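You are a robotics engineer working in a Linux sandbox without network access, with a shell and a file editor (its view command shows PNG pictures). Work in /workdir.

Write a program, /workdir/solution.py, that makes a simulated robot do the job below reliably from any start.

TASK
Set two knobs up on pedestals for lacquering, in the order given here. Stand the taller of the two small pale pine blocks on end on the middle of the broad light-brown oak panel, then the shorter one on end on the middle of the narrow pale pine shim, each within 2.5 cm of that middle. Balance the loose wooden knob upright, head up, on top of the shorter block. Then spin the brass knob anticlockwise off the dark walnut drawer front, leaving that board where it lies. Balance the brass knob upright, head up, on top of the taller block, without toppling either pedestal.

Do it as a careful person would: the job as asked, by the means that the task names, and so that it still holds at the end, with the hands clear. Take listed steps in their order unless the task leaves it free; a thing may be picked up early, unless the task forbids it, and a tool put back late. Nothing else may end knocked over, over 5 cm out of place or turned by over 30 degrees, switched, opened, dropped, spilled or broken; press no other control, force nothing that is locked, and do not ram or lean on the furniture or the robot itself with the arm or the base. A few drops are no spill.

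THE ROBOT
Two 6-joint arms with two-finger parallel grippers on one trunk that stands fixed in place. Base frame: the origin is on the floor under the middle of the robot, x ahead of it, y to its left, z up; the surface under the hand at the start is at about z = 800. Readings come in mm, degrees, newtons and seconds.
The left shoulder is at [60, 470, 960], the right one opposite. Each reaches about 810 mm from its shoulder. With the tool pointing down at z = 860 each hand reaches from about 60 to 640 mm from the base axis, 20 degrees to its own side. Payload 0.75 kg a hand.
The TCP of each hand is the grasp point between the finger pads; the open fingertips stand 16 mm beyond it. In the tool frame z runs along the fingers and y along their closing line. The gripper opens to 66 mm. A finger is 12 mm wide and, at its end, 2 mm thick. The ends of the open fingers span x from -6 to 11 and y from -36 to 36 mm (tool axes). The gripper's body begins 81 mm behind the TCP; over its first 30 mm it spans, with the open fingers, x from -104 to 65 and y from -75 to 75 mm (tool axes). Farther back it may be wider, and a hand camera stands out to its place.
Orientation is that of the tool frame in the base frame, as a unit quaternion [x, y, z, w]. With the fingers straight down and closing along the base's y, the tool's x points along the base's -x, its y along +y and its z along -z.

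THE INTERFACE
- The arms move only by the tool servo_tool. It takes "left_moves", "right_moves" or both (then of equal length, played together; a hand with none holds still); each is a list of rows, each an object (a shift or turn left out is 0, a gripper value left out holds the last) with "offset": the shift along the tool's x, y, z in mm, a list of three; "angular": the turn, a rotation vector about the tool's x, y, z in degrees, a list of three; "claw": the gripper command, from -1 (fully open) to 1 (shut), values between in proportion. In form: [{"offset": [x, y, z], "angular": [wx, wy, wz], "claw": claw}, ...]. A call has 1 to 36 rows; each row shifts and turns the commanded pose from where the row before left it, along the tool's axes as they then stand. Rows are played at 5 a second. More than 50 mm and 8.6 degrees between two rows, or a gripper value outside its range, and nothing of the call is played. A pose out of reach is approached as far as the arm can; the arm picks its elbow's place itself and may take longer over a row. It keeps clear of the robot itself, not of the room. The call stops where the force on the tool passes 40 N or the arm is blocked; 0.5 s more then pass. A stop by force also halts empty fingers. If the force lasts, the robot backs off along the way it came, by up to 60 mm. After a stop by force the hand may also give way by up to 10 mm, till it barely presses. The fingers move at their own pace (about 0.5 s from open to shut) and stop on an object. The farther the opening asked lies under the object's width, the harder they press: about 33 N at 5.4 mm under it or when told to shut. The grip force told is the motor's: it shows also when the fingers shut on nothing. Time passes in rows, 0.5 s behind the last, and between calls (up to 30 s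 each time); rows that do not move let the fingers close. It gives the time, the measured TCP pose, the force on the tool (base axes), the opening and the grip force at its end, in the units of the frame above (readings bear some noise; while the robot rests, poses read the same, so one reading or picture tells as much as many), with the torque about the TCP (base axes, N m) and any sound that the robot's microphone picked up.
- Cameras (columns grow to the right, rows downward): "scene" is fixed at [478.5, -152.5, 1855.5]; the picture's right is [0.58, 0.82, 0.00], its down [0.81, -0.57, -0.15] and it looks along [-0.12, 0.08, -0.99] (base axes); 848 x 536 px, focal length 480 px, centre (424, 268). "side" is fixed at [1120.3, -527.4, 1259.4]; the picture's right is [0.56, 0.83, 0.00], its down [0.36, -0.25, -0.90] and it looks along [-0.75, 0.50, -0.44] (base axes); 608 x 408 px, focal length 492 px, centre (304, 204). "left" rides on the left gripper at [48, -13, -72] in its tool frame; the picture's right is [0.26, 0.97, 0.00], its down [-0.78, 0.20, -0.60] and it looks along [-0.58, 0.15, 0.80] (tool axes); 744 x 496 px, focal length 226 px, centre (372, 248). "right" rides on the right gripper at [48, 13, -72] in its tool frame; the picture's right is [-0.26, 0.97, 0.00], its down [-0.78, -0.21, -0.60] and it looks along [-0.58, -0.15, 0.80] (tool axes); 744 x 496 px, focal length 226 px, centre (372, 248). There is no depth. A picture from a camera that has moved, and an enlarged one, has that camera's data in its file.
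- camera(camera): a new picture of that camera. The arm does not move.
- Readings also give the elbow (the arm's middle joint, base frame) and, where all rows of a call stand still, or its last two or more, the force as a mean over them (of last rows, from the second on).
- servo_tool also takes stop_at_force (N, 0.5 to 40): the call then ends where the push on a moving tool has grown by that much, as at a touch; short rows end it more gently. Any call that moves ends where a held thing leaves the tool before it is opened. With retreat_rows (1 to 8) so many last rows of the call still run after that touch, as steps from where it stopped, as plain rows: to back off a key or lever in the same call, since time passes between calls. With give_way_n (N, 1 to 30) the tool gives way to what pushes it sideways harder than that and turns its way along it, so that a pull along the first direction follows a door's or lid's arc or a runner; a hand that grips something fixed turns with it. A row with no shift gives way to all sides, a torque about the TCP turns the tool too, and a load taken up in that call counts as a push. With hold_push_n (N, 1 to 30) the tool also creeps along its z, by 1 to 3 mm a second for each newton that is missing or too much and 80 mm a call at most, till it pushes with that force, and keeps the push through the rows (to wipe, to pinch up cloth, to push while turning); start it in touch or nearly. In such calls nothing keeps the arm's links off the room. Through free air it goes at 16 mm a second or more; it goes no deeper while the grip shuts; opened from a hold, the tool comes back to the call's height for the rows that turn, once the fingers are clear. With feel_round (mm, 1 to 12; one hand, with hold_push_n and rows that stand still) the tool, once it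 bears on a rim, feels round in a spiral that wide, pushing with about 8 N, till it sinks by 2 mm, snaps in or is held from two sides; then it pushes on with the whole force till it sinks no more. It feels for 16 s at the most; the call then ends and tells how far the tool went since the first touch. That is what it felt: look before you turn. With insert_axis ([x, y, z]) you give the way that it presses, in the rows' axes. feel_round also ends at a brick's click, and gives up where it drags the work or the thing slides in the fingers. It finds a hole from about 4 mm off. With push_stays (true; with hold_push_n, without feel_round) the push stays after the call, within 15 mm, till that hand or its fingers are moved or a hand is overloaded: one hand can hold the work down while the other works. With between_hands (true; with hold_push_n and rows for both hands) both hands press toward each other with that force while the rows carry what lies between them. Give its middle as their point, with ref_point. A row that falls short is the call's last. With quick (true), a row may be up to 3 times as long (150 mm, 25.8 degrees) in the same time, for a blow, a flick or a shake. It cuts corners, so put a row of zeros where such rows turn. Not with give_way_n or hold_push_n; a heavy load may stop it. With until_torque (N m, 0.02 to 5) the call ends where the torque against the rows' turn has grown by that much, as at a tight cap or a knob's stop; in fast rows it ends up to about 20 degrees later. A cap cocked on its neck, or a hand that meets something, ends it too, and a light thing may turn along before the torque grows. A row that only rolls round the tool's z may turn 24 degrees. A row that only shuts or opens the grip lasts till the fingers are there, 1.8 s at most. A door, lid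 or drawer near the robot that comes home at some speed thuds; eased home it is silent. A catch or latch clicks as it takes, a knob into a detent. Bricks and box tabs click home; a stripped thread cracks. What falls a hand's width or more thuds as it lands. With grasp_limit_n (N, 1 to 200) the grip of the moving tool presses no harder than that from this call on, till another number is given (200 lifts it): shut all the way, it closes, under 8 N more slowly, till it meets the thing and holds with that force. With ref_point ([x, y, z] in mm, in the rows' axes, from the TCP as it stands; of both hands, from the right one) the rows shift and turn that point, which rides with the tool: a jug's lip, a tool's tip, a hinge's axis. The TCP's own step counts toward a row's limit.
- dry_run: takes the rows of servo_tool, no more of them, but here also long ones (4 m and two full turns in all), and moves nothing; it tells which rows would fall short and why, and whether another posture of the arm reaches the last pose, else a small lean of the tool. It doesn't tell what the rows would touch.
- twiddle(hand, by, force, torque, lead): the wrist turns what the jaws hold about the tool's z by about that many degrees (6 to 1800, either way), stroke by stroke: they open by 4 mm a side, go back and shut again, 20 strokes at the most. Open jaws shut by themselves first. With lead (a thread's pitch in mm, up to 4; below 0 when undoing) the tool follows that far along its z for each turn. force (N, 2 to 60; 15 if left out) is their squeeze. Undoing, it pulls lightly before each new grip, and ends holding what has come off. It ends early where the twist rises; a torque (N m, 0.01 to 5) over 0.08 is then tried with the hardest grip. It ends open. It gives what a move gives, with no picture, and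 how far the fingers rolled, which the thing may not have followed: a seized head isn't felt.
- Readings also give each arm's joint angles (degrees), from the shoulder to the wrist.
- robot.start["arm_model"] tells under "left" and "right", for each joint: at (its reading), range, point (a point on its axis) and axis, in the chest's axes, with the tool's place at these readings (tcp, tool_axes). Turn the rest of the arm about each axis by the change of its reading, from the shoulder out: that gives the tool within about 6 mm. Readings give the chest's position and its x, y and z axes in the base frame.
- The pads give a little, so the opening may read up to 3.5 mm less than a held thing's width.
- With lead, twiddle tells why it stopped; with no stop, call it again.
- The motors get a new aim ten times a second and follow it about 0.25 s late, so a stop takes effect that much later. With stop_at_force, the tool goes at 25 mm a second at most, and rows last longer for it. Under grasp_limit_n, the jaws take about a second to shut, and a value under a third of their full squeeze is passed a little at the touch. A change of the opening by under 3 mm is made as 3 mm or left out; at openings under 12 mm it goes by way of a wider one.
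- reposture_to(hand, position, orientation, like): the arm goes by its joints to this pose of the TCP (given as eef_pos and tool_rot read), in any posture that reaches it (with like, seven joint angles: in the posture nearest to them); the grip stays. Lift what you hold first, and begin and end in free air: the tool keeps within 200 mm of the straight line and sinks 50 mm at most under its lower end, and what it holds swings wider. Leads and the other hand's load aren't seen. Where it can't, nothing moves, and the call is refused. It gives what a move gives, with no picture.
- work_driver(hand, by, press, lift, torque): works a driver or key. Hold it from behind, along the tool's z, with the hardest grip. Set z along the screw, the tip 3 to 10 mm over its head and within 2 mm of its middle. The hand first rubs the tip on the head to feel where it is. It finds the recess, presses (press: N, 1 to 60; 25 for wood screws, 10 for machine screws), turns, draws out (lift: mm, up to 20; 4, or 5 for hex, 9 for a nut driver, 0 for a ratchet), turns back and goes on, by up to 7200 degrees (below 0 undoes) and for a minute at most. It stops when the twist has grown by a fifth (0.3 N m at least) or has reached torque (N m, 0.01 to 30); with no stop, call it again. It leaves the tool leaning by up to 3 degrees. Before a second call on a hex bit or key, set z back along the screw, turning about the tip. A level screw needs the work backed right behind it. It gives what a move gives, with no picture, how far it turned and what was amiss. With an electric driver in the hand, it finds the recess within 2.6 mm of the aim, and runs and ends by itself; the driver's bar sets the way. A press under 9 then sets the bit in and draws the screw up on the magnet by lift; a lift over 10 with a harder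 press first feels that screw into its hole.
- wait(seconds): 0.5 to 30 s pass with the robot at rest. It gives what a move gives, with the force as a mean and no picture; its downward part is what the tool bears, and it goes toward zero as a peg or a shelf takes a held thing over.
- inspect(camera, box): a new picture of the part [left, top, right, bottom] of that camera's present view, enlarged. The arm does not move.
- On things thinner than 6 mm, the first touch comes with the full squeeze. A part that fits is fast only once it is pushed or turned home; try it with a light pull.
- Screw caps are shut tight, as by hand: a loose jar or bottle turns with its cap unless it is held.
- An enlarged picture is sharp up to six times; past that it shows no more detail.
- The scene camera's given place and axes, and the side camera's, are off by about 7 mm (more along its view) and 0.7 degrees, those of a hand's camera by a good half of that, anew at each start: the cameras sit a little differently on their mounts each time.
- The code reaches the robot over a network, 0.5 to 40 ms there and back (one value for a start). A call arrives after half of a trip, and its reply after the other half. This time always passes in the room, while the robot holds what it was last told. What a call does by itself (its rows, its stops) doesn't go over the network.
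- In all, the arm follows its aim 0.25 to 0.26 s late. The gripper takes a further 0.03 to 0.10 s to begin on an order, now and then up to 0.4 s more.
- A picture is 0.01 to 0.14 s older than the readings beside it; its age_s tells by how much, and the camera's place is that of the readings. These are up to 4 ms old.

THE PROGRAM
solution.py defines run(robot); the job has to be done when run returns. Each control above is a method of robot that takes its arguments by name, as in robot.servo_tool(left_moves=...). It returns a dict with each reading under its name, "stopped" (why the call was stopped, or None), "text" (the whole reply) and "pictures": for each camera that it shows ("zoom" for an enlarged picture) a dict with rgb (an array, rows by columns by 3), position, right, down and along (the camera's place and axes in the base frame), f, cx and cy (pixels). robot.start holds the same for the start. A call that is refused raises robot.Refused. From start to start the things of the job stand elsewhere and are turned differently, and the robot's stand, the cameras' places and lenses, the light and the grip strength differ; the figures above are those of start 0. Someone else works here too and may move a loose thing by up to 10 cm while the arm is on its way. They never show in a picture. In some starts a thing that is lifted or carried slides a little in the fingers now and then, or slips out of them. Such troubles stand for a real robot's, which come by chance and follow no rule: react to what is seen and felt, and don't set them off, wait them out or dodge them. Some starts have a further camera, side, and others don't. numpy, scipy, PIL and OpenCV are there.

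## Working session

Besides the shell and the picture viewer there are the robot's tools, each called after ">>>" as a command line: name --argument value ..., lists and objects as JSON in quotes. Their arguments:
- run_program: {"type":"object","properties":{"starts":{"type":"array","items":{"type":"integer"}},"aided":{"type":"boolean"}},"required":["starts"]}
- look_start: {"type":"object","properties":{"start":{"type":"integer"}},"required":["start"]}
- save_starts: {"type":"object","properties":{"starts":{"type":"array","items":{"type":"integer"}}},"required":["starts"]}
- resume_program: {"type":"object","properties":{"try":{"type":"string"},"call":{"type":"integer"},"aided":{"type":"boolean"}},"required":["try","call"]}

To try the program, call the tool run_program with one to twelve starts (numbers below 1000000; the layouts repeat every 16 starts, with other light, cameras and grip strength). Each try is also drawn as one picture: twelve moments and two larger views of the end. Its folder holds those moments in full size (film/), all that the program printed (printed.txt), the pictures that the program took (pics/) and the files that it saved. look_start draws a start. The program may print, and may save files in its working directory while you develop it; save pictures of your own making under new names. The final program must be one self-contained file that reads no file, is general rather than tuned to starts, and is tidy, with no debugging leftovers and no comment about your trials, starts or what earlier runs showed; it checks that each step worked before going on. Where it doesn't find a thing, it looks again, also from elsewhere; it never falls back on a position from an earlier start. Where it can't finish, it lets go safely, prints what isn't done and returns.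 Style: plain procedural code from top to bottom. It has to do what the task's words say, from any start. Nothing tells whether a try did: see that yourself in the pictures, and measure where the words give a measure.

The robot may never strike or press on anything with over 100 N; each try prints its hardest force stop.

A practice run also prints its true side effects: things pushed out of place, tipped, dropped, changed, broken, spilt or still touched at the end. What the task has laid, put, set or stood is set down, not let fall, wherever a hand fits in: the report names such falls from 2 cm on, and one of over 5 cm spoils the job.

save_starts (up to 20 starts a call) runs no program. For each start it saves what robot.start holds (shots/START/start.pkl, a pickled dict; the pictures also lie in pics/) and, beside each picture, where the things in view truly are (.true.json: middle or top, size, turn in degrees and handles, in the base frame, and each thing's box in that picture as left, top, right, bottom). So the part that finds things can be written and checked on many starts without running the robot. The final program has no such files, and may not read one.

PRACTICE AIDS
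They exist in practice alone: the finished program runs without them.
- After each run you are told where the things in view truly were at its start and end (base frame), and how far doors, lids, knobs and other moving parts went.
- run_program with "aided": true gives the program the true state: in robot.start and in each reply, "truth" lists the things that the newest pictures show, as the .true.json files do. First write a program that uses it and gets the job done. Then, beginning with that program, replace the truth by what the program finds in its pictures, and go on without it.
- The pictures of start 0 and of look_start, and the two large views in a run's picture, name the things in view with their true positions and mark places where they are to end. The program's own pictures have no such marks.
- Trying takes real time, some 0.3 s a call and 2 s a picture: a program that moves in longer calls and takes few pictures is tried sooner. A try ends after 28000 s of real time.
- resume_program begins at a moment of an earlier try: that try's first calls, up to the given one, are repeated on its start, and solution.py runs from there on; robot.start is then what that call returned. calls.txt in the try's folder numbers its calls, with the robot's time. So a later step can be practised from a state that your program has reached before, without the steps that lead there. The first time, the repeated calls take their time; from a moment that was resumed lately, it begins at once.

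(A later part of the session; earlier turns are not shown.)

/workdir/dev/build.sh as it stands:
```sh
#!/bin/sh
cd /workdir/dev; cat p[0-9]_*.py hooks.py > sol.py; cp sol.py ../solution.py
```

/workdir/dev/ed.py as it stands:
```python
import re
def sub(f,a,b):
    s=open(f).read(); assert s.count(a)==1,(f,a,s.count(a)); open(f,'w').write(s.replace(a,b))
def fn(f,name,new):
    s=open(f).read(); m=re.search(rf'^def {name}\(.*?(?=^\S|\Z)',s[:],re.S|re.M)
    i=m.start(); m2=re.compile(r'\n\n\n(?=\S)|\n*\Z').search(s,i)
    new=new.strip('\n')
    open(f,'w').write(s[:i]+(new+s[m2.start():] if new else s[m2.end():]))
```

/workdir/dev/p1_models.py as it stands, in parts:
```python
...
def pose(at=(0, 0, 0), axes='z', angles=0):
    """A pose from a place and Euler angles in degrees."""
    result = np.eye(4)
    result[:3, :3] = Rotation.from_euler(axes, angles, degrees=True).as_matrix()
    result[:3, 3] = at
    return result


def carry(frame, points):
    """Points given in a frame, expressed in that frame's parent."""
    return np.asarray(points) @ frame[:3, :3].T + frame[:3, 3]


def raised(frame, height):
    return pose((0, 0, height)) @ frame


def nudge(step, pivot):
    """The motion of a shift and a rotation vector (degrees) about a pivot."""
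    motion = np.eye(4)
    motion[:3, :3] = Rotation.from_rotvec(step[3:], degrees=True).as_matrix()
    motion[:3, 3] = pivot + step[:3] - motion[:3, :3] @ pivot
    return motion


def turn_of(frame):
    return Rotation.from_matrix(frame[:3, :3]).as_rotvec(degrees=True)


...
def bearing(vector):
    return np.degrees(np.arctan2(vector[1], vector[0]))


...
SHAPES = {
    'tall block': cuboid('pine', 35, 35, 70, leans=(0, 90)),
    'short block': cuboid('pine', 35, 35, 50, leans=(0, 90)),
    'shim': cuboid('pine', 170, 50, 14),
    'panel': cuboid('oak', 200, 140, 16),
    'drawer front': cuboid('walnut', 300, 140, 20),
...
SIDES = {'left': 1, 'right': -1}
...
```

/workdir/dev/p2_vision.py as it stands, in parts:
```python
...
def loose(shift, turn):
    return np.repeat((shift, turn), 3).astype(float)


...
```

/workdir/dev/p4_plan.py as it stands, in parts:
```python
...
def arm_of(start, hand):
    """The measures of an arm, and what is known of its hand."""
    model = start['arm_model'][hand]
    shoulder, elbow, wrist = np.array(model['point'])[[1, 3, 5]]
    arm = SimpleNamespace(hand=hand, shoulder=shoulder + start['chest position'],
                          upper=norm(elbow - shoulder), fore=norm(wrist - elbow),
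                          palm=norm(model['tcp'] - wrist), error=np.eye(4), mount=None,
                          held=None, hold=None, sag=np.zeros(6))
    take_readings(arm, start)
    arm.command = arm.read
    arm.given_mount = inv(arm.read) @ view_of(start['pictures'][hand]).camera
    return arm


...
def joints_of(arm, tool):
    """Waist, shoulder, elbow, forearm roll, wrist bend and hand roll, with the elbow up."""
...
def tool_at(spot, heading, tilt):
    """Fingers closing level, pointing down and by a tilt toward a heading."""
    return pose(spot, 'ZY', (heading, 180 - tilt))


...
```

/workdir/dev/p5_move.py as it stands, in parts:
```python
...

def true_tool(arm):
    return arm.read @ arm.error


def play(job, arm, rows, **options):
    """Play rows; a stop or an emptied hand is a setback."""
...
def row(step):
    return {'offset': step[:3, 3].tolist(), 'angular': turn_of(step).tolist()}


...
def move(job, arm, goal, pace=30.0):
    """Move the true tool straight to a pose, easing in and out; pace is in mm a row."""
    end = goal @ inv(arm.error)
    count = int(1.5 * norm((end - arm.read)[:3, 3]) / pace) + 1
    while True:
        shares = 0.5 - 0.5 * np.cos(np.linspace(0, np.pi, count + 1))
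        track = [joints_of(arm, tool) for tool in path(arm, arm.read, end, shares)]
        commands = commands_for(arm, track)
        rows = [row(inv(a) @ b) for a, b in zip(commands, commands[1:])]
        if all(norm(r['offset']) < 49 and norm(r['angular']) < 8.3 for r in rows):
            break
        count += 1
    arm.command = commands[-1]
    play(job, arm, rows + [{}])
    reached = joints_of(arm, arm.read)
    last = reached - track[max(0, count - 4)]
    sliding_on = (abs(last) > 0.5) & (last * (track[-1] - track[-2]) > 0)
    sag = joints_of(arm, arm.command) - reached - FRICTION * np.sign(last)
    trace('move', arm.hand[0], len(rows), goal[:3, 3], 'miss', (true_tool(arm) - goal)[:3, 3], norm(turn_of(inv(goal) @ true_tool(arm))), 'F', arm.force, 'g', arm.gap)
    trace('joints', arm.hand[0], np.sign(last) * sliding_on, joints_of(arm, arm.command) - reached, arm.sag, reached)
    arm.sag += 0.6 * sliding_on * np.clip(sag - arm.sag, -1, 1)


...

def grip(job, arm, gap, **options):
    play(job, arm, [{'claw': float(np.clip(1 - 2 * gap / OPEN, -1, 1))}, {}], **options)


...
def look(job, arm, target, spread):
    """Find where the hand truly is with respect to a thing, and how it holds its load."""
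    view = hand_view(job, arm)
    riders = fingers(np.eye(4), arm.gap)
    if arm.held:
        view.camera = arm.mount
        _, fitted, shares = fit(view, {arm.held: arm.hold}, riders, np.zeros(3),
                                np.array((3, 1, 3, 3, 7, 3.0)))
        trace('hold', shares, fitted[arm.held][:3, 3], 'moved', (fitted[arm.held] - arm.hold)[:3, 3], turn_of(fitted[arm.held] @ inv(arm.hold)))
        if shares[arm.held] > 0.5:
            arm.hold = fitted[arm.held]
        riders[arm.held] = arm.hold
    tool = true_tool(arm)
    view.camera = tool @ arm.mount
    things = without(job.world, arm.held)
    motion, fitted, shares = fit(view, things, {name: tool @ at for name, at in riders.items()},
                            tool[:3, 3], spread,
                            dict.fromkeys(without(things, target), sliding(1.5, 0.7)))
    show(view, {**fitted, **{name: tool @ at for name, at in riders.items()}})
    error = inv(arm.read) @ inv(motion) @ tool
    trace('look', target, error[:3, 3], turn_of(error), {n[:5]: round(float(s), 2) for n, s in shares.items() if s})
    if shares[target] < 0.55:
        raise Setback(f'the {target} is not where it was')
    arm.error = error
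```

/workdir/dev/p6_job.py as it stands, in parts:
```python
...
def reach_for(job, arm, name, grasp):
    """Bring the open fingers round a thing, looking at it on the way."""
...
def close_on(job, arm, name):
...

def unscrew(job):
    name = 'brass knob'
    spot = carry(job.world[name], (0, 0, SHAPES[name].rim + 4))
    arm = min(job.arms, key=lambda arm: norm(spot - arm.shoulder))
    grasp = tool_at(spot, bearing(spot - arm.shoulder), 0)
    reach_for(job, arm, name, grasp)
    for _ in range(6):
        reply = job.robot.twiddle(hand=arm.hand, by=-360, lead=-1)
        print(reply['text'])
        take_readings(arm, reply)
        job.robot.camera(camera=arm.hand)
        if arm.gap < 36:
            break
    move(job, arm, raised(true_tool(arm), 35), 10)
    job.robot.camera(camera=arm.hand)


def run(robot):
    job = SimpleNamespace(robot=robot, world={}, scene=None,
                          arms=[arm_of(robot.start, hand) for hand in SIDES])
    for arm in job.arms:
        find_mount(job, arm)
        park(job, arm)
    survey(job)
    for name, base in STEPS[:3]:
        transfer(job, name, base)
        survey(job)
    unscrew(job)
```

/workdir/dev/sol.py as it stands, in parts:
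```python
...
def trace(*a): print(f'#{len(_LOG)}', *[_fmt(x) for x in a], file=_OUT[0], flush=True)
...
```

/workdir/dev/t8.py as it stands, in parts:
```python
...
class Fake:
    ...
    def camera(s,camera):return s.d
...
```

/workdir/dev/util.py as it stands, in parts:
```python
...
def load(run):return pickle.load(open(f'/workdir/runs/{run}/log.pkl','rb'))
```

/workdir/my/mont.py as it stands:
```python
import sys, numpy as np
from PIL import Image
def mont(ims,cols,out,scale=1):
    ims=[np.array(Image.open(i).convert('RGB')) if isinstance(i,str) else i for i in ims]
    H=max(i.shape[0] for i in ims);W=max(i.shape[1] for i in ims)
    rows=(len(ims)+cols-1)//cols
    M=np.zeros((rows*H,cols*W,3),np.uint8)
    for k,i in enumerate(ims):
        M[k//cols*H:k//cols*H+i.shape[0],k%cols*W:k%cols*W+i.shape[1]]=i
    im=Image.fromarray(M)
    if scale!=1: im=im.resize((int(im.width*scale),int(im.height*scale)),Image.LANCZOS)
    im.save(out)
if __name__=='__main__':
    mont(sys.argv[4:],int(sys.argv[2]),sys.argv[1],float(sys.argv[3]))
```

```bash
cd /workdir/runs; ls; ls 005_start5; grep -v "joints\|pieces\|board " 005_start5/trace.txt | cut -c1-220 | sed -n 1,130p
```

```text
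002_start0
004_start0
004_start5
005_start0
005_start2
005_start5
calls.txt
film
film.png
log.pkl
pics
printed.txt
solution.py
trace.txt
#1 move l 8 [400.0 220.0 1020.0] miss [-1.2 1.8 0.5] 0.95 F [11.0 -9.9 5.2] g 65.9
#2 mount left [-5.1 5.3 1.8] {finger 1:0.94 finger -1:0.96}
#3 move l 12 [300.0 560.0 1030.0] miss [-0.8 1.9 -1.3] 0.57 F [1.8 -1.3 -2.8] g 65.9
#4 move r 8 [400.0 -220.0 1020.0] miss [-0.3 -1.1 -5.8] 0.58 F [-9.0 -4.4 -1.0] g 65.9
#5 mount right [4.0 -1.3 -3.0] {finger 1:1 finger -1:0.94}
#6 move r 12 [300.0 -560.0 1030.0] miss [-0.3 0.5 -2.7] 0.49 F [-2.6 2.2 -8.8] g 65.9
#11 plan tall block 0 right 0 [32.5 8.5 123.1 0.0 48.4 -12.8] [14.3 33.0 84.2 -0.0 62.8 -0.0]
#12 move r 11 [287.4 -325.0 924.0] miss [-4.6 -2.5 -0.9] 1.15 F [-8.1 -6.8 0.4] g 65.9
#13 look tall block [-0.8 0.8 -0.4] [0.9 -0.3 -3.1] {drawe:1 panel:0.98 shim:1 tall :1 brass:0.81}
#14 move r 3 [287.4 -325.0 896.0] miss [-0.1 2.3 0.1] 0.72 F [0.9 2.5 7.5] g 65.9
#15 look tall block [-1.1 0.7 -0.2] [0.9 -0.3 -3.2] {drawe:1 panel:0.98 shim:0.96 tall :1 brass:0.8}
#16 move r 3 [287.4 -325.0 878.0] miss [0.9 -0.7 0.8] 0.36 F [2.6 -0.1 7.8] g 65.9
#17 look tall block [-1.2 0.9 -0.3] [0.8 -0.4 -3.2] {drawe:1 panel:1 shim:0.98 tall :1 brass:0.86}
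#18 move r 3 [287.4 -325.0 864.0] miss [-0.4 2.5 0.4] 0.25 F [2.0 2.0 7.5] g 65.9
#19 look tall block [-1.3 1.3 -0.1] [0.8 -0.3 -3.3] {drawe:0.97 panel:0.97 shim:0.98 tall :1 brass:0.78}
#19 AT grasp [-1.1 2.3 -0.1]
#20 move r 1 [287.4 -325.0 864.0] miss [-0.3 -0.5 -1.5] 0.38 F [3.3 4.4 4.7] g 65.9
#21 look tall block [-0.9 1.2 -0.7] [0.8 -0.3 -3.3] {drawe:0.94 panel:0.95 shim:0.98 tall :1 brass:0.88}
#21 AT grasp [1.0 -0.4 1.2]
#22 closed 34
#23 move r 6 [287.2 -326.3 897.9] miss [0.1 -0.9 1.0] 0.86 F [-0.5 -0.2 -11.9] g 34
#24 move r 10 [479.7 -362.6 940.0] miss [-3.6 0.0 -8.6] 1.26 F [-14.9 -2.8 -2.6] g 34
#25 hold {tall block:0.9} [0.5 0.3 62.5] moved [-0.4 -0.3 -0.3] [-0.2 -0.1 0.0]
#25 look panel [0.5 0.5 -0.4] [0.9 -0.5 -3.0] {drawe:1 panel:1}
#26 move r 5 [478.4 -362.8 902.5] miss [2.1 1.3 -0.8] 0.25 F [3.9 0.7 5.5] g 34
#27 hold {tall block:0.88} [0.5 0.1 62.5] moved [0.0 -0.2 0.0] [0.1 0.0 -0.0]
#27 look panel [0.8 0.9 -0.5] [1.0 -0.6 -3.1] {drawe:1 panel:1}
#27 AT foot 24 [1.9 1.3 23.2] 0.24
#28 move r 3 [478.4 -362.8 888.5] miss [1.4 1.8 -0.9] 0.22 F [3.7 0.9 5.9] g 34
#29 hold {tall block:0.9} [0.6 0.1 62.5] moved [0.0 -0.0 -0.0] [0.0 0.0 -0.0]
#29 look panel [0.5 0.8 -0.3] [1.0 -0.4 -3.1] {drawe:1 panel:0.98}
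#29 AT foot 10 [1.5 1.5 8.9] 0.3
#30 move r 2 [478.4 -362.8 877.5] miss [0.9 1.2 1.0] 0.29 F [5.8 3.3 8.4] g 34
#31 hold {tall block:0.91} [0.6 0.1 62.4] moved [0.1 -0.0 -0.1] [0.1 0.0 -0.0]
#31 look panel [0.7 0.9 -0.5] [1.0 -0.4 -3.2] {drawe:1 panel:0.98}
#31 AT foot -1 [0.7 1.8 0.3] 0.23
#34 move r 9 [477.7 -361.4 936.8] miss [-0.5 -1.1 -0.2] 0.34 F [-1.5 -0.1 -8.8] g 65.9
#35 look tall block [0.7 0.6 -0.3] [1.0 -0.5 -3.0] {drawe:1 panel:1 tall :1}
#36 move r 10 [300.0 -560.0 1030.0] miss [-1.1 -0.2 1.8] 0.65 F [11.5 -2.1 5.1] g 65.9
#41 plan short block 4.39 left 45 [-33.1 34.8 104.1 -65.1 48.4 122.4] [-32.8 66.0 40.6 25.0 32.5 -34.9]
#42 move l 25 [337.3 152.3 895.5] miss [-5.6 -4.3 -2.5] 1.05 F [-9.9 5.7 2.2] g 65.9
#43 look short block [6.1 -3.2 2.8] [1.4 2.2 5.7] {drawe:0.91 short:0.99 brass:0.6}
#44 move l 3 [331.3 131.9 876.2] miss [-3.2 -0.6 -1.1] 0.57 F [2.0 0.8 5.4] g 65.9
#45 look short block [6.0 -3.4 2.6] [1.4 2.3 5.7] {drawe:0.91 short:1 brass:0.89}
#46 move l 3 [331.3 131.9 858.2] miss [-0.7 -0.3 -0.5] 0.18 F [0.8 -0.8 5.1] g 65.9
#47 look short block [5.5 -3.8 2.7] [1.2 2.5 5.7] {drawe:0.85 short:1 brass:0.84}
#48 move l 3 [331.3 131.9 844.2] miss [-0.5 -0.5 0.3] 0.25 F [-1.6 0.5 4.9] g 65.9
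#49 look short block [5.6 -3.8 2.4] [1.4 2.3 5.7] {drawe:0.91 short:0.94 brass:0.92 tall :0.56}
#49 AT grasp [0.7 -0.3 -0.5]
#50 closed 34
#51 move l 6 [331.1 131.8 879.0] miss [-0.7 0.8 2.7] 0.43 F [-2.0 0.4 -8.7] g 34
#52 move l 2 [330.5 132.6 901.7] miss [-0.2 0.3 -0.6] 0.11 F [-0.5 -1.8 -8.8] g 34
#53 move l 21 [653.0 133.9 909.5] miss [-0.7 -1.6 -6.2] 0.62 F [-17.6 10.9 1.5] g 34
#54 hold {short block:0.79} [29.2 0.3 32.8] moved [-0.3 -0.4 -0.0] [-0.0 0.3 0.2]
#54 look shim [5.4 -11.6 -9.7] [-1.2 -0.1 7.4] {shim:0.89}
#55 move l 7 [672.4 129.2 881.9] miss [-0.6 -1.8 -5.1] 0.34 F [-23.1 13.5 1.9] g 34
#56 hold {short block:0.79} [29.3 0.3 32.8] moved [0.1 0.0 -0.1] [-0.1 0.1 -0.1]
#56 look shim [6.1 -11.7 -7.6] [-2.8 -2.1 8.6] {shim:1}
#56 AT foot 24 [0.8 -1.0 16.5] 2.42
#57 move l 2 [672.4 129.2 867.9] miss [-0.5 -1.9 -1.7] 0.37 F [-16.0 8.3 4.0] g 34
#58 hold {short block:0.82} [29.3 0.2 32.5] moved [0.0 -0.1 -0.3] [0.2 -0.1 -0.0]
#58 look shim [5.5 -11.6 -6.7] [-3.2 -0.7 9.1] {shim:0.92}
#58 AT foot 10 [-1.8 -1.2 7.5] 1.71
#59 move l 2 [672.6 129.1 856.7] miss [1.6 -1.1 4.6] 0.54 F [18.1 -12.9 3.0] g 34
#60 hold {short block:0.81} [30.2 0.0 31.7] moved [0.9 -0.2 -0.9] [0.9 4.2 -0.0]
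#60 look shim [5.3 -12.0 -4.7] [-3.5 -0.9 8.7] {shim:0.98}
#60 AT foot -1 [1.6 -1.6 1.8] 3.59
#61 move l 2 [670.7 129.3 869.5] miss [-0.5 -1.3 -6.4] 0.43 F [24.1 -14.3 -6.0] g 34
#62 hold {short block:0.78} [30.2 -0.1 31.7] moved [0.0 -0.1 0.1] [0.3 -0.1 0.0]
#62 look shim [4.9 -12.7 -4.5] [-2.8 -0.8 8.7] {shim:1}
#62 AT foot 12 [-1.6 -2.0 5.3] 0.75
#63 move l 2 [670.7 129.3 869.6] miss [0.3 -0.6 0.8] 0.39 F [10.5 -7.0 -7.7] g 34
#64 hold {short block:0.81} [30.2 0.1 31.9] moved [0.0 0.2 0.1] [-0.5 0.2 -0.1]
#64 look shim [6.1 -12.6 -5.9] [-2.4 -2.0 8.3] {shim:1}
#64 AT foot 12 [-1.2 -0.7 12.2] 1.16
#65 move l 2 [670.5 129.4 856.7] miss [-0.4 0.1 3.1] 0.3 F [-19.6 13.3 3.2] g 34
#66 hold {short block:0.68} [31.1 0.7 32.2] moved [0.9 0.6 0.4] [-2.0 3.3 -1.1]
#66 look shim [5.3 -11.6 -5.9] [-2.2 -1.7 8.1] {shim:0.98}
#66 AT foot -1 [-0.6 1.6 1.1] 3.37
#67 move l 2 [668.2 129.7 870.3] miss [0.5 1.0 -2.9] 0.5 F [21.6 -13.3 -6.1] g 34
#68 hold {short block:0.77} [29.8 0.5 32.0] moved [-1.3 -0.2 -0.2] [0.9 -5.4 1.1]
#68 look shim [4.5 -11.4 -4.8] [-1.7 -1.7 7.9] {shim:1}
#68 AT foot 12 [1.3 0.1 9.5] 4.97
#69 move l 1 [671.6 129.4 867.1] miss [-0.8 1.3 2.4] 0.59 F [-20.3 12.3 1.8] g 34
#70 hold {short block:0.81} [30.2 0.0 31.6] moved [0.4 -0.4 -0.4] [1.4 2.0 0.1]
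#70 look shim [5.1 -10.7 -5.3] [-2.4 -2.2 7.9] {shim:0.98}
#70 AT foot 9.51 [-2.4 2.1 11.0] 1.42
#71 move l 1 [670.7 129.4 868.6] miss [0.1 0.0 0.2] 0.28 F [5.0 -2.9 4.2] g 34
#72 hold {short block:0.8} [30.2 0.0 31.6] moved [0.0 -0.0 0.0] [0.0 0.1 -0.0]
#72 look shim [3.9 -11.7 -3.7] [-3.0 -1.1 8.5] {shim:0.98}
#72 AT foot 11.05 [0.0 -0.4 10.6] 1.53
#73 move l 2 [670.7 129.4 856.5] miss [1.6 -1.5 2.9] 0.4 F [7.0 -5.6 5.3] g 34
#74 hold {short block:0.95} [32.2 0.3 31.3] moved [2.0 0.3 -0.3] [-0.8 2.9 -0.4]
#74 look shim [3.7 -11.7 -4.0] [-2.5 -0.6 8.5] {shim:1}
#74 AT foot -1 [-1.0 -1.1 0.4] 2.99
#77 move l 9 [649.3 135.3 905.4] miss [0.2 0.7 -3.4] 0.36 F [18.4 -12.4 -6.3] g 65.9
#78 look short block [8.3 -9.3 -5.4] [-1.3 -3.1 6.4] {shim:0.88 short:0.99}
#79 move l 1 [644.9 139.0 908.8] miss [-1.4 1.0 -2.7] 0.58 F [2.3 -1.2 -8.7] g 65.9
#80 move l 19 [300.0 560.0 1030.0] miss [-4.4 4.9 1.5] 1.44 F [5.7 0.2 -3.1] g 65.9
#85 plan wooden knob 4.89 left 50 [-16.0 46.0 89.0 -60.4 61.7 126.6] [-24.5 63.2 41.0 -29.3 30.7 38.3]
#86 move l 24 [443.9 224.5 881.4] miss [-7.4 -2.3 -4.4] 1.77 F [-12.3 5.6 3.7] g 65.9
#87 look wooden knob [5.0 -0.9 2.1] [1.6 3.0 4.9] {drawe:0.78 panel:0.5 shim:1 tall :0.88 woode:1 brass:0.92 short:0.97}
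#88 move l 2 [438.3 202.2 864.1] miss [-1.9 -0.8 -1.8] 0.51 F [3.1 -0.7 4.8] g 65.9
#89 look wooden knob [4.7 -2.5 2.7] [2.0 2.5 4.9] {drawe:0.73 panel:0.5 shim:1 tall :0.96 woode:0.8 brass:0.86 short:0.87}
#90 move l 3 [438.3 202.2 846.1] miss [-4.0 -0.3 -1.4] 0.66 F [-1.4 0.0 5.0] g 65.9
#91 look wooden knob [4.4 -3.2 2.3] [2.1 2.5 5.0] {drawe:0.52 panel:0.42 shim:1 tall :0.88 woode:0.79 brass:0.74 short:0.95}
#92 move l 3 [438.3 202.2 832.1] miss [1.2 -3.6 -0.5] 0.48 F [0.7 1.3 3.9] g 65.9
#93 look wooden knob [4.3 -3.1 2.3] [2.2 2.4 5.1] {drawe:0.41 panel:0.61 shim:0.98 tall :0.8 woode:0.82 brass:0.59 short:1}
#93 AT grasp [-0.2 2.1 2.0]
#94 move l 1 [438.3 202.2 832.1] miss [-0.4 0.7 0.3] 0.47 F [13.8 -4.7 -8.6] g 65.9
#95 look wooden knob [4.5 -3.2 2.2] [2.2 2.4 5.1] {drawe:0.43 panel:0.48 shim:0.98 tall :0.92 woode:0.84 brass:0.52 short:0.94}
#95 AT grasp [1.6 -0.5 -1.2]
#96 closed 42.8
#97 move l 6 [437.9 203.5 868.0] miss [-0.8 1.1 -0.4] 0.53 F [-1.0 -2.5 -9.9] g 42.8
#98 move l 13 [667.0 146.3 945.4] miss [1.0 1.6 -1.7] 0.35 F [-19.8 9.2 0.8] g 42.6
#99 hold {wooden knob:0.83} [22.2 0.5 23.6] moved [0.4 -0.1 0.3] [1.4 -0.4 1.0]
#99 look short block [-0.0 -2.9 5.8] [-0.6 1.2 6.4] {shim:1 short:1}
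#100 move l 5 [682.1 131.3 920.3] miss [-1.0 -0.8 -1.9] 0.61 F [-21.9 9.6 0.3] g 42.6
#101 hold {wooden knob:0.9} [22.2 0.5 23.8] moved [0.0 -0.0 0.1] [-3.5 0.2 -3.1]
#101 look short block [0.1 -2.5 5.9] [-0.9 1.3 6.4] {shim:0.98 short:1}
#101 AT foot 24 [-1.5 0.4 21.3] 0.63
#102 move l 2 [682.0 131.4 906.3] miss [1.0 0.7 0.2] 0.41 F [3.6 -2.0 5.0] g 42.6
#103 hold {wooden knob:0.85} [22.2 0.5 23.8] moved [0.0 0.1 -0.0] [2.6 0.1 2.5]
#103 look short block [0.5 -2.6 5.8] [-0.7 1.3 6.4] {panel:1 shim:1 short:0.98}
#103 AT foot 10 [0.3 1.2 9.6] 0.33
#104 move l 2 [682.0 131.4 895.3] miss [0.2 -0.3 1.0] 0.12 F [-3.2 1.7 5.8] g 42.8
#105 hold {wooden knob:0.81} [22.3 0.5 23.6] moved [0.0 -0.1 -0.2] [-4.5 -0.2 -4.0]
#105 look short block [0.4 -2.5 5.9] [-0.7 1.3 6.4] {panel:1 shim:1 short:1}
#105 AT foot -1 [-0.7 0.5 -0.4] 0.25
#108 move l 9 [665.9 146.5 943.8] miss [1.5 3.2 -2.1] 0.51 F [22.0 -9.6 -4.2] g 65.7
```

```bash
cd /workdir/runs; grep -v "joints\|pieces\|board " 005_start0/trace.txt | cut -c1-420 | tail -22; echo; grep -v "joints\|pieces\|board " 005_start5/trace.txt | cut -c1-420 | tail -14; grep -n "joint angles\|eef_pos\|gap\|force\|torque" 005_start0/printed.txt | cut -c1-150 | head -40
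```

```text
#90 look short block [4.2 -4.8 -6.9] [1.4 -0.1 -4.6] {shim:1 short:1}
#90 AT foot 10 [0.8 -0.6 11.6] 0.32
#91 move l 2 [671.1 130.8 894.7] miss [0.5 -0.5 0.9] 0.39 F [1.3 -1.9 5.7] g 42.6
#92 hold {wooden knob:0.73} [21.8 0.4 23.1] moved [0.1 -0.0 -0.0] [2.6 0.2 2.6]
#92 look short block [3.9 -4.8 -7.1] [1.3 -0.1 -4.6] {shim:1 short:1}
#92 AT foot -1 [0.1 -0.4 -0.6] 0.14
#95 move l 9 [652.6 141.7 943.9] miss [0.5 0.9 -4.3] 0.36 F [26.0 -15.5 -2.3] g 65.5
#96 look wooden knob [3.1 -4.7 -7.1] [1.4 0.1 -4.7] {panel:0.88 shim:1 woode:0.94 short:0.98}
#97 move l 1 [653.3 142.5 949.3] miss [-1.4 1.3 -3.7] 0.52 F [0.2 -0.7 -9.1] g 65.5
#98 move l 19 [300.0 560.0 1030.0] miss [-4.2 1.8 1.3] 0.75 F [2.7 -0.8 -7.0] g 65.5
#103 move r 19 [357.4 -26.1 907.1] miss [-2.6 1.0 -3.9] 0.79 F [-14.9 -25.8 -3.6] g 65.9
#104 look brass knob [17.6 6.6 -1.9] [-5.3 0.9 5.4] {drawe:1 shim:1 woode:0.89 brass:1 short:0.95}
#105 move r 3 [357.4 -26.1 879.1] miss [2.3 0.5 0.8] 0.78 F [3.9 6.5 6.1] g 65.9
#106 look brass knob [17.5 5.8 -2.4] [-5.3 0.7 5.8] {drawe:1 shim:0.98 woode:0.94 brass:1 short:0.98}
#107 move r 3 [357.4 -26.1 861.1] miss [3.2 -1.6 0.1] 0.7 F [4.3 5.4 6.3] g 65.9
#108 look brass knob [17.2 6.0 -2.3] [-5.3 0.7 6.1] {drawe:1 shim:1 woode:0.91 brass:1 short:1}
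#109 move r 3 [357.4 -26.1 847.1] miss [0.1 0.8 1.2] 0.66 F [3.6 5.0 5.4] g 65.9
#110 look brass knob [17.5 6.0 -2.1] [-5.1 0.6 6.2] {drawe:1 shim:1 woode:0.91 brass:0.97 short:0.98}
#110 AT grasp [-0.3 0.1 -1.2]
#111 TEXT twiddle 207.6 (fingers rolled: -190.0 strokes: 5) None
#113 TEXT twiddle 235 (fingers rolled: -3.0 strokes: 3 stopped: the arm has no room for the strokes) the arm has no room for the strokes
#115 move r 6 [387.4 -4.4 875.1] miss [-15.7 -1.0 -19.8] 4.96 F [-3.1 -6.1 -18.3] g 27.5

#111 move l 19 [300.0 560.0 1030.0] miss [-1.7 5.1 3.1] 1.4 F [4.4 1.3 -5.2] g 65.7
#116 move r 18 [374.4 -66.1 907.1] miss [-2.6 -0.9 -4.6] 0.9 F [-13.1 -17.7 -2.4] g 65.9
#117 look brass knob [-6.7 1.0 -1.0] [0.7 -0.5 -2.9] {drawe:1 panel:1 shim:1 woode:0.93 brass:1 short:1}
#118 move r 3 [374.4 -66.1 879.1] miss [0.8 1.1 0.0] 0.17 F [8.9 12.6 0.5] g 65.9
#119 look brass knob [-6.8 1.0 -1.1] [0.7 -0.5 -3.0] {drawe:1 panel:1 shim:1 woode:0.96 brass:1 short:1}
#120 move r 3 [374.4 -66.1 861.1] miss [0.2 -0.6 -2.5] 0.18 F [3.9 5.0 5.0] g 65.9
#121 look brass knob [-6.7 1.1 -0.7] [0.8 -0.5 -3.1] {drawe:1 panel:1 shim:1 woode:0.9 brass:0.96 short:1}
#122 move r 3 [374.4 -66.1 847.1] miss [-1.0 0.4 0.0] 0.3 F [1.8 0.9 5.2] g 65.9
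#123 look brass knob [-6.7 1.1 -1.0] [0.8 -0.5 -3.1] {drawe:1 shim:0.98 woode:1 brass:1 short:0.98}
#123 AT grasp [0.6 1.0 -0.3]
#124 TEXT twiddle 209.1 (fingers rolled: -153.0 strokes: 7) None
#126 TEXT twiddle 239 (fingers rolled: -3.0 strokes: 3 stopped: the arm has no room for the strokes) the arm has no room for the strokes
#128 TEXT servo_tool 240.3 (right hand out of reach, approached as far as the arm can: row 4 (row 4: joint 6 at its end (1 is at the shoulder); short by 9.0 mm and 1.0 degrees)) None
#128 move r 6 [361.3 -83.2 873.1] miss [-4.9 -1.9 -19.8] 3.04 F [-9.7 -12.6 -12.4] g 27.3
2:left_eef_pos: [299.3, 567.7, 1027.9]
4:left_force: [-0.1, 0.7, 0.5]
5:left_mean force: [-0.28, -0.19, 0.05]
6:left_wrist_torque: [0.03, -0.01, 0.02]
7:left_finger_gap: 65.5
8:left_grip_force: 0.0
9:left_joint angles: [-21.4, -19.6, 0.0, 116.2, -1.0, 82.0, -15.5]
11:right_eef_pos: [374.9, -14.5, 837.2]
13:right_force: [2.6, 2.5, 0.6]
14:right_mean force: [2.05, 2.03, 0.93]
15:right_wrist_torque: [-0.23, 0.07, 0.01]
16:right_finger_gap: 65.9
17:right_grip_force: 0.0
18:right_joint angles: [57.8, 48.8, 0.0, 56.1, -7.0, 75.6, -153.0]
25:left_eef_pos: [299.3, 567.7, 1027.9]
27:left_force: [0.3, 0.4, -0.1]
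28:left_wrist_torque: [0.02, -0.02, 0.03]
29:left_finger_gap: 65.5
30:left_grip_force: 0.1
31:left_joint angles: [-21.4, -19.5, 0.0, 116.2, -1.0, 82.0, -15.5]
33:right_eef_pos: [370.8, -12.2, 837.1]
35:right_force: [-4.6, -7.4, 0.2]
36:right_wrist_torque: [0.22, -0.12, -0.07]
37:right_finger_gap: 27.7
38:right_grip_force: 12.7
39:right_joint angles: [58.1, 49.0, 0.0, 55.8, -6.5, 76.1, -163.9]
```

```bash
cd /workdir/dev; cat > t11.py <<'E'
from util import *
import re
np.set_printoptions(precision=1,suppress=True,linewidth=200)
for run in ['005_start0','005_start5','005_start2']:
    st,log=load(run)
    if run[-1]=='0':print(st['arm_model']['left']['range'])
    arms={h:arm_of(st,h) for h in SIDES}
    last=None
    for l in open(f'/workdir/runs/{run}/trace.txt'):
        m=re.match(r'#(\d+) look (.*?) \[(.*?)\] \[(.*?)\]',l)
        if not m:continue
        n,k,r=log[int(m[1])-1];h=k['camera'];a=arms[h]
        if (h,m[2])==last:continue
        last=(h,m[2])
        p=r['pictures'][h];cam=pose(p['position']);cam[:3,:3]=Rotation.from_matrix(np.c_[p['right'],p['down'],p['along']]).as_matrix()
        read=cam@inv(a.given_mount)
        E=nudge(np.r_[np.array(m[3].split(),float),np.array(m[4].split(),float)],np.zeros(3))
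        T=read@E
        print(run[-1],h[0],m[2][:5],joints_of(a,read).round(),'base',(T-read)[:3,3],turn_of(T@inv(read)),'tool',turn_of(E),'jo',joints_of(a,T)-joints_of(a,read))
E
python3 t11.py
```

```text
[[-175.0, 175.0], [-104.0, 70.0], [0.0, 0.0], [2.0, 178.0], [-175.0, 175.0], [-105.0, 126.0], [-175.0, 175.0]]
0 r tall  [ 33.  -2. 120.  -0.  62. -44.] base [-13.3  -6.4   1.4] [ 3.7  3.2 -7.2] tool [-4.  -2.9  7.2] jo [-3.6 -2.6  2.2  5.5  1.1  1. ]
0 r panel [14. 46. 52. -3. 85. -7.] base [-10.5  -8.9   1.4] [ 5.1  1.7 -5.3] tool [-5.7 -0.1  5. ] jo [-2.9 -2.4  3.9  5.5 -1.   1.6]
0 r tall  [17. 43. 56. -5. 81. -3.] base [-10.8 -10.4   0.5] [ 5.5  2.  -5.4] tool [-5.9  0.4  5.4] jo [-3.2 -2.4  3.8  5.9 -0.9  1.3]
0 l short [ -68.   23.  111.   62.   50. -117.] base [-10.3   2.7  -2.6] [-2.2  1.7  4.1] tool [-1.5  1.9 -4.3] jo [-0.9 -0.3 -0.1 -3.7  1.2 -2.3]
0 l shim [-25.  58.  47. -29.  35.  43.] base [-6.1 -0.4  4.8] [-3.8  1.8  2.4] tool [ 0.9 -1.6 -4.5] jo [ 0.2 -1.9  3.4 -4.5 -1.8 -0.2]
0 l short [-24.  59.  47. -22.  35.  37.] base [-6.7 -0.9  4.5] [-3.7  1.8  2.6] tool [ 1.  -1.3 -4.6] jo [ 0.1 -1.9  3.3 -3.8 -1.7 -1. ]
0 l woode [-17.  33.  97. -57.  51. 116.] base [-3.5 -4.3  8.4] [-2.9  1.5  3.6] tool [-1.6 -2.8 -3.6] jo [ 0.  -1.5  2.2 -4.7 -0.6 -0.1]
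0 l short [-28.  53.  48.  -5.  37.   8.] base [-9.1 -1.1  2.6] [-3.8  1.9  2.4] tool [ 1.5 -0.4 -4.6] jo [-0.  -2.   3.4 -2.8 -1.6 -2.2]
0 l woode [-29.  55.  45.   0.  35.   4.] base [-8.6 -0.4  2.7] [-3.7  2.2  2.4] tool [ 1.4  0.1 -4.7] jo [ 0.  -1.9  2.9 -2.5 -0.9 -2.6]
0 r brass [60. 54. 42. -6. 83. -1.] base [-14.4 -12.2   1.3] [ 2.3  4.8 -5.5] tool [-5.3  0.9  5.4] jo [-1.3 -3.9  6.6  5.3 -2.   3.5]
5 r tall  [ 32.   1. 118.   0.  63. -13.] base [0.  1.1 0.4] [-0.4 -0.8  3.1] tool [ 0.9 -0.3 -3.1] jo [ 0.8 -0.3  0.2 -0.9 -0.4 -1.9]
5 r panel [14. 29. 79.  2. 73.  2.] base [-0.6  0.4  0.4] [-0.7 -0.7  3. ] tool [ 0.9 -0.5 -3. ] jo [ 0.5 -0.4  0.5 -0.9 -0.6 -2.2]
5 r tall  [14. 29. 79.  1. 72.  2.] base [-0.8  0.4  0.3] [-0.9 -0.7  3. ] tool [ 1.  -0.5 -3. ] jo [ 0.6 -0.4  0.6 -1.1 -0.7 -2.1]
5 l short [-30.  28. 104. -58.  55. 115.] base [-2.5  3.2 -6.3] [ 1.1 -3.5 -5. ] tool [1.4 2.2 5.7] jo [-0.5  0.4 -0.4  3.   0.   3.6]
5 l shim [-34.  57.  50.  30.  32. -46.] base [-12.5  -9.5   3.4] [ 6.1 -1.4 -4.2] tool [-1.2 -0.1  7.4] jo [-2.  -1.   1.2  3.8  1.6  2.8]
5 l short [-31.  55.  56.  26.  24. -44.] base [-11.2  -7.7  -1.2] [ 4.9 -4.5 -2.8] tool [-1.3 -3.1  6.4] jo [ -2.2  -1.3   4.3  15.6  -2.5 -10.1]
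5 l woode [-16.  41.  84. -51.  68. 109.] base [-1.1  2.2 -4.9] [ 1.9 -2.9 -4.9] tool [1.6 3.  4.9] jo [-0.7  0.6 -1.5  3.6  0.6  2.5]
5 l short [-24.  53.  51. -29.  28.  33.] base [ 1.7 -5.3 -3.4] [ 4.9 -2.6 -3.5] tool [-0.6  1.2  6.4] jo [-0.7  1.3 -2.5  4.3  1.3  1.9]
5 l woode [-23.  53.  51. -33.  31.  36.] base [ 1.4 -5.2 -2.9] [ 4.9 -2.7 -3.5] tool [-0.8  1.4  6.4] jo [-0.8  1.2 -2.5  4.8  1.3  1.5]
5 r brass [52. 47. 56.  1. 78.  3.] base [3.7 5.7 0.9] [-0.  -0.8  2.9] tool [ 0.7 -0.5 -2.9] jo [ 0.3  1.1 -2.1 -0.7  0.5 -2.4]
2 r tall  [ 53.  12. 121. -60.  51. 116.] base [ 9.  -0.8 -0.6] [ 1.   0.5 -1.5] tool [0.5 0.8 1.6] jo [-1.8  0.9 -1.6  1.  -0.7 -0.7]
2 r panel [28. 54. 51.  3. 31. -5.] base [11.5 -4.9  0.6] [ 1.   0.8 -1.2] tool [-0.1  0.2  1.7] jo [-1.1  2.  -3.9  1.3  2.2 -0.1]
2 r tall  [30. 54. 51. -0. 30. -1.] base [10.7 -5.3  0.4] [ 1.   0.7 -1.1] tool [-0.1  0.1  1.6] jo [-1.1  1.7 -3.2  1.6  1.7 -0.5]
2 l short [-17.  24. 109. -57.  58. 120.] base [ 4.7  3.4 -5.8] [ 2.5 -1.3 -3.3] tool [1.8 2.7 2.9] jo [-0.3  1.4 -2.4  4.2  0.6 -0.2]
```

```bash
cd /workdir/dev; python3 - <<'E'
from ed import *
sub('p4_plan.py',"error=np.eye(4), mount=None","error=np.zeros(6), mount=None")
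fn('p5_move.py','true_tool','''
def true_tool(arm):
    return nudge(arm.error, arm.read[:3, 3]) @ arm.read
''')
sub('p5_move.py',"end = goal @ inv(arm.error)","end = nudge(-arm.error, goal[:3, 3]) @ goal")
sub('p5_move.py',"""    error = inv(arm.read) @ inv(motion) @ tool
    trace('look', target, error[:3, 3], turn_of(error),""","""    tool = inv(motion) @ tool
    error = np.r_[(tool - arm.read)[:3, 3], turn_of(tool @ inv(arm.read))]
    trace('look', target, error[:3], error[3:],""")
sub('p5_move.py',"def grip(",'''def roll(job, arm, angle, pace):
    """Turn the last joint alone; pace is in degrees a row."""
    count = int(abs(angle) / pace) + 1
    arm.command = arm.command @ pose(angles=angle)
    play(job, arm, [{'angular': [0, 0, angle / count]}] * count)


def grip(''')
fn('p6_job.py','unscrew','''
def unscrew(job):
    name = 'brass knob'
    spot = carry(job.world[name], (0, 0, SHAPES[name].rim + 3))
    arm = min(job.arms, key=lambda arm: norm(spot - arm.shoulder))
    grasp = tool_at(spot, bearing(spot - arm.shoulder) - 135, 0)
    reach_for(job, arm, name, grasp)
    for k in range(14):
        close_on(job, arm, name)
        roll(job, arm, -270, 15)
        trace('rolled', arm.read[:3, 3], joints_of(arm, arm.read), arm.gap, arm.force)
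        look(job, arm, 'drawer front', loose(3, 2))
        trace('AT turned', k, (true_tool(arm) @ arm.hold - job.world[name])[:3, 3])
        here = true_tool(arm)
        move(job, arm, raised(here, 8), 3)
        look(job, arm, 'drawer front', loose(3, 2))
        rise = (true_tool(arm) @ arm.hold - job.world[name])[:3, 3]
        trace('AT pulled', k, rise)
        if rise[2] - (here @ arm.hold - job.world[name])[2, 3] > 3:
            break
        move(job, arm, here, 3)
        arm.held = None
        grip(job, arm, 50)
        roll(job, arm, 270, 23)
        for _ in range(3):
            look(job, arm, 'drawer front', loose(2, 1))
            miss = (inv(grasp) @ true_tool(arm))[:3, 3]
            trace('AT grasp', miss)
            if norm(miss / (1.5, 1.5, 3)) < 1:
                break
            move(job, arm, grasp, 8)
    move(job, arm, raised(true_tool(arm), 35), 10)
    job.robot.camera(camera=arm.hand)
''')
sub('p6_job.py',"STEPS[:3]","STEPS[:0]")
E
./build.sh
```

```text
(no output)
```

>>> run_program --starts '[0]' --aided true

```text
start 0: the program ran to its end; ended at 54 s after 40 calls; force stops 0; side effects: knob front/cap is still touched; picture: runs/006_start0/film.png
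truly, at the start (base frame, mm): pine block middle [282.0, -327.0, 835.0], turned -104.0 degrees; oak panel middle [548.0, -342.0, 808.0], turned -98.0 degrees; pine block middle [363.0, 182.0, 825.0], turned 95.0 degrees; pine shim middle [683.0, 138.0, 807.0], turned 56.0 degrees; large oak knob middle [452.0, 206.0, 820.0], turned 59.0 degrees; walnut drawer front middle [370.0, -20.0, 810.0], turned -90.0 degrees; brass knob middle [370.0, -20.0, 836.0], turned -90.0 degrees; sanding sleeve middle [447.0, -500.0, 820.0], turned 10.0 degrees
truly, at the end (base frame, mm): pine block middle [282.0, -327.0, 835.0], turned -104.0 degrees; oak panel middle [548.0, -342.0, 808.0], turned -98.0 degrees; pine block middle [363.0, 182.0, 825.0], turned 95.0 degrees; pine shim middle [683.0, 138.0, 807.0], turned 56.0 degrees; large oak knob middle [452.0, 206.0, 820.0], turned 59.0 degrees; walnut drawer front middle [367.0, -29.0, 810.0], turned -90.0 degrees; brass knob middle [364.0, -29.0, 876.0], turned 86.0 degrees
real 85 cpu 8
```

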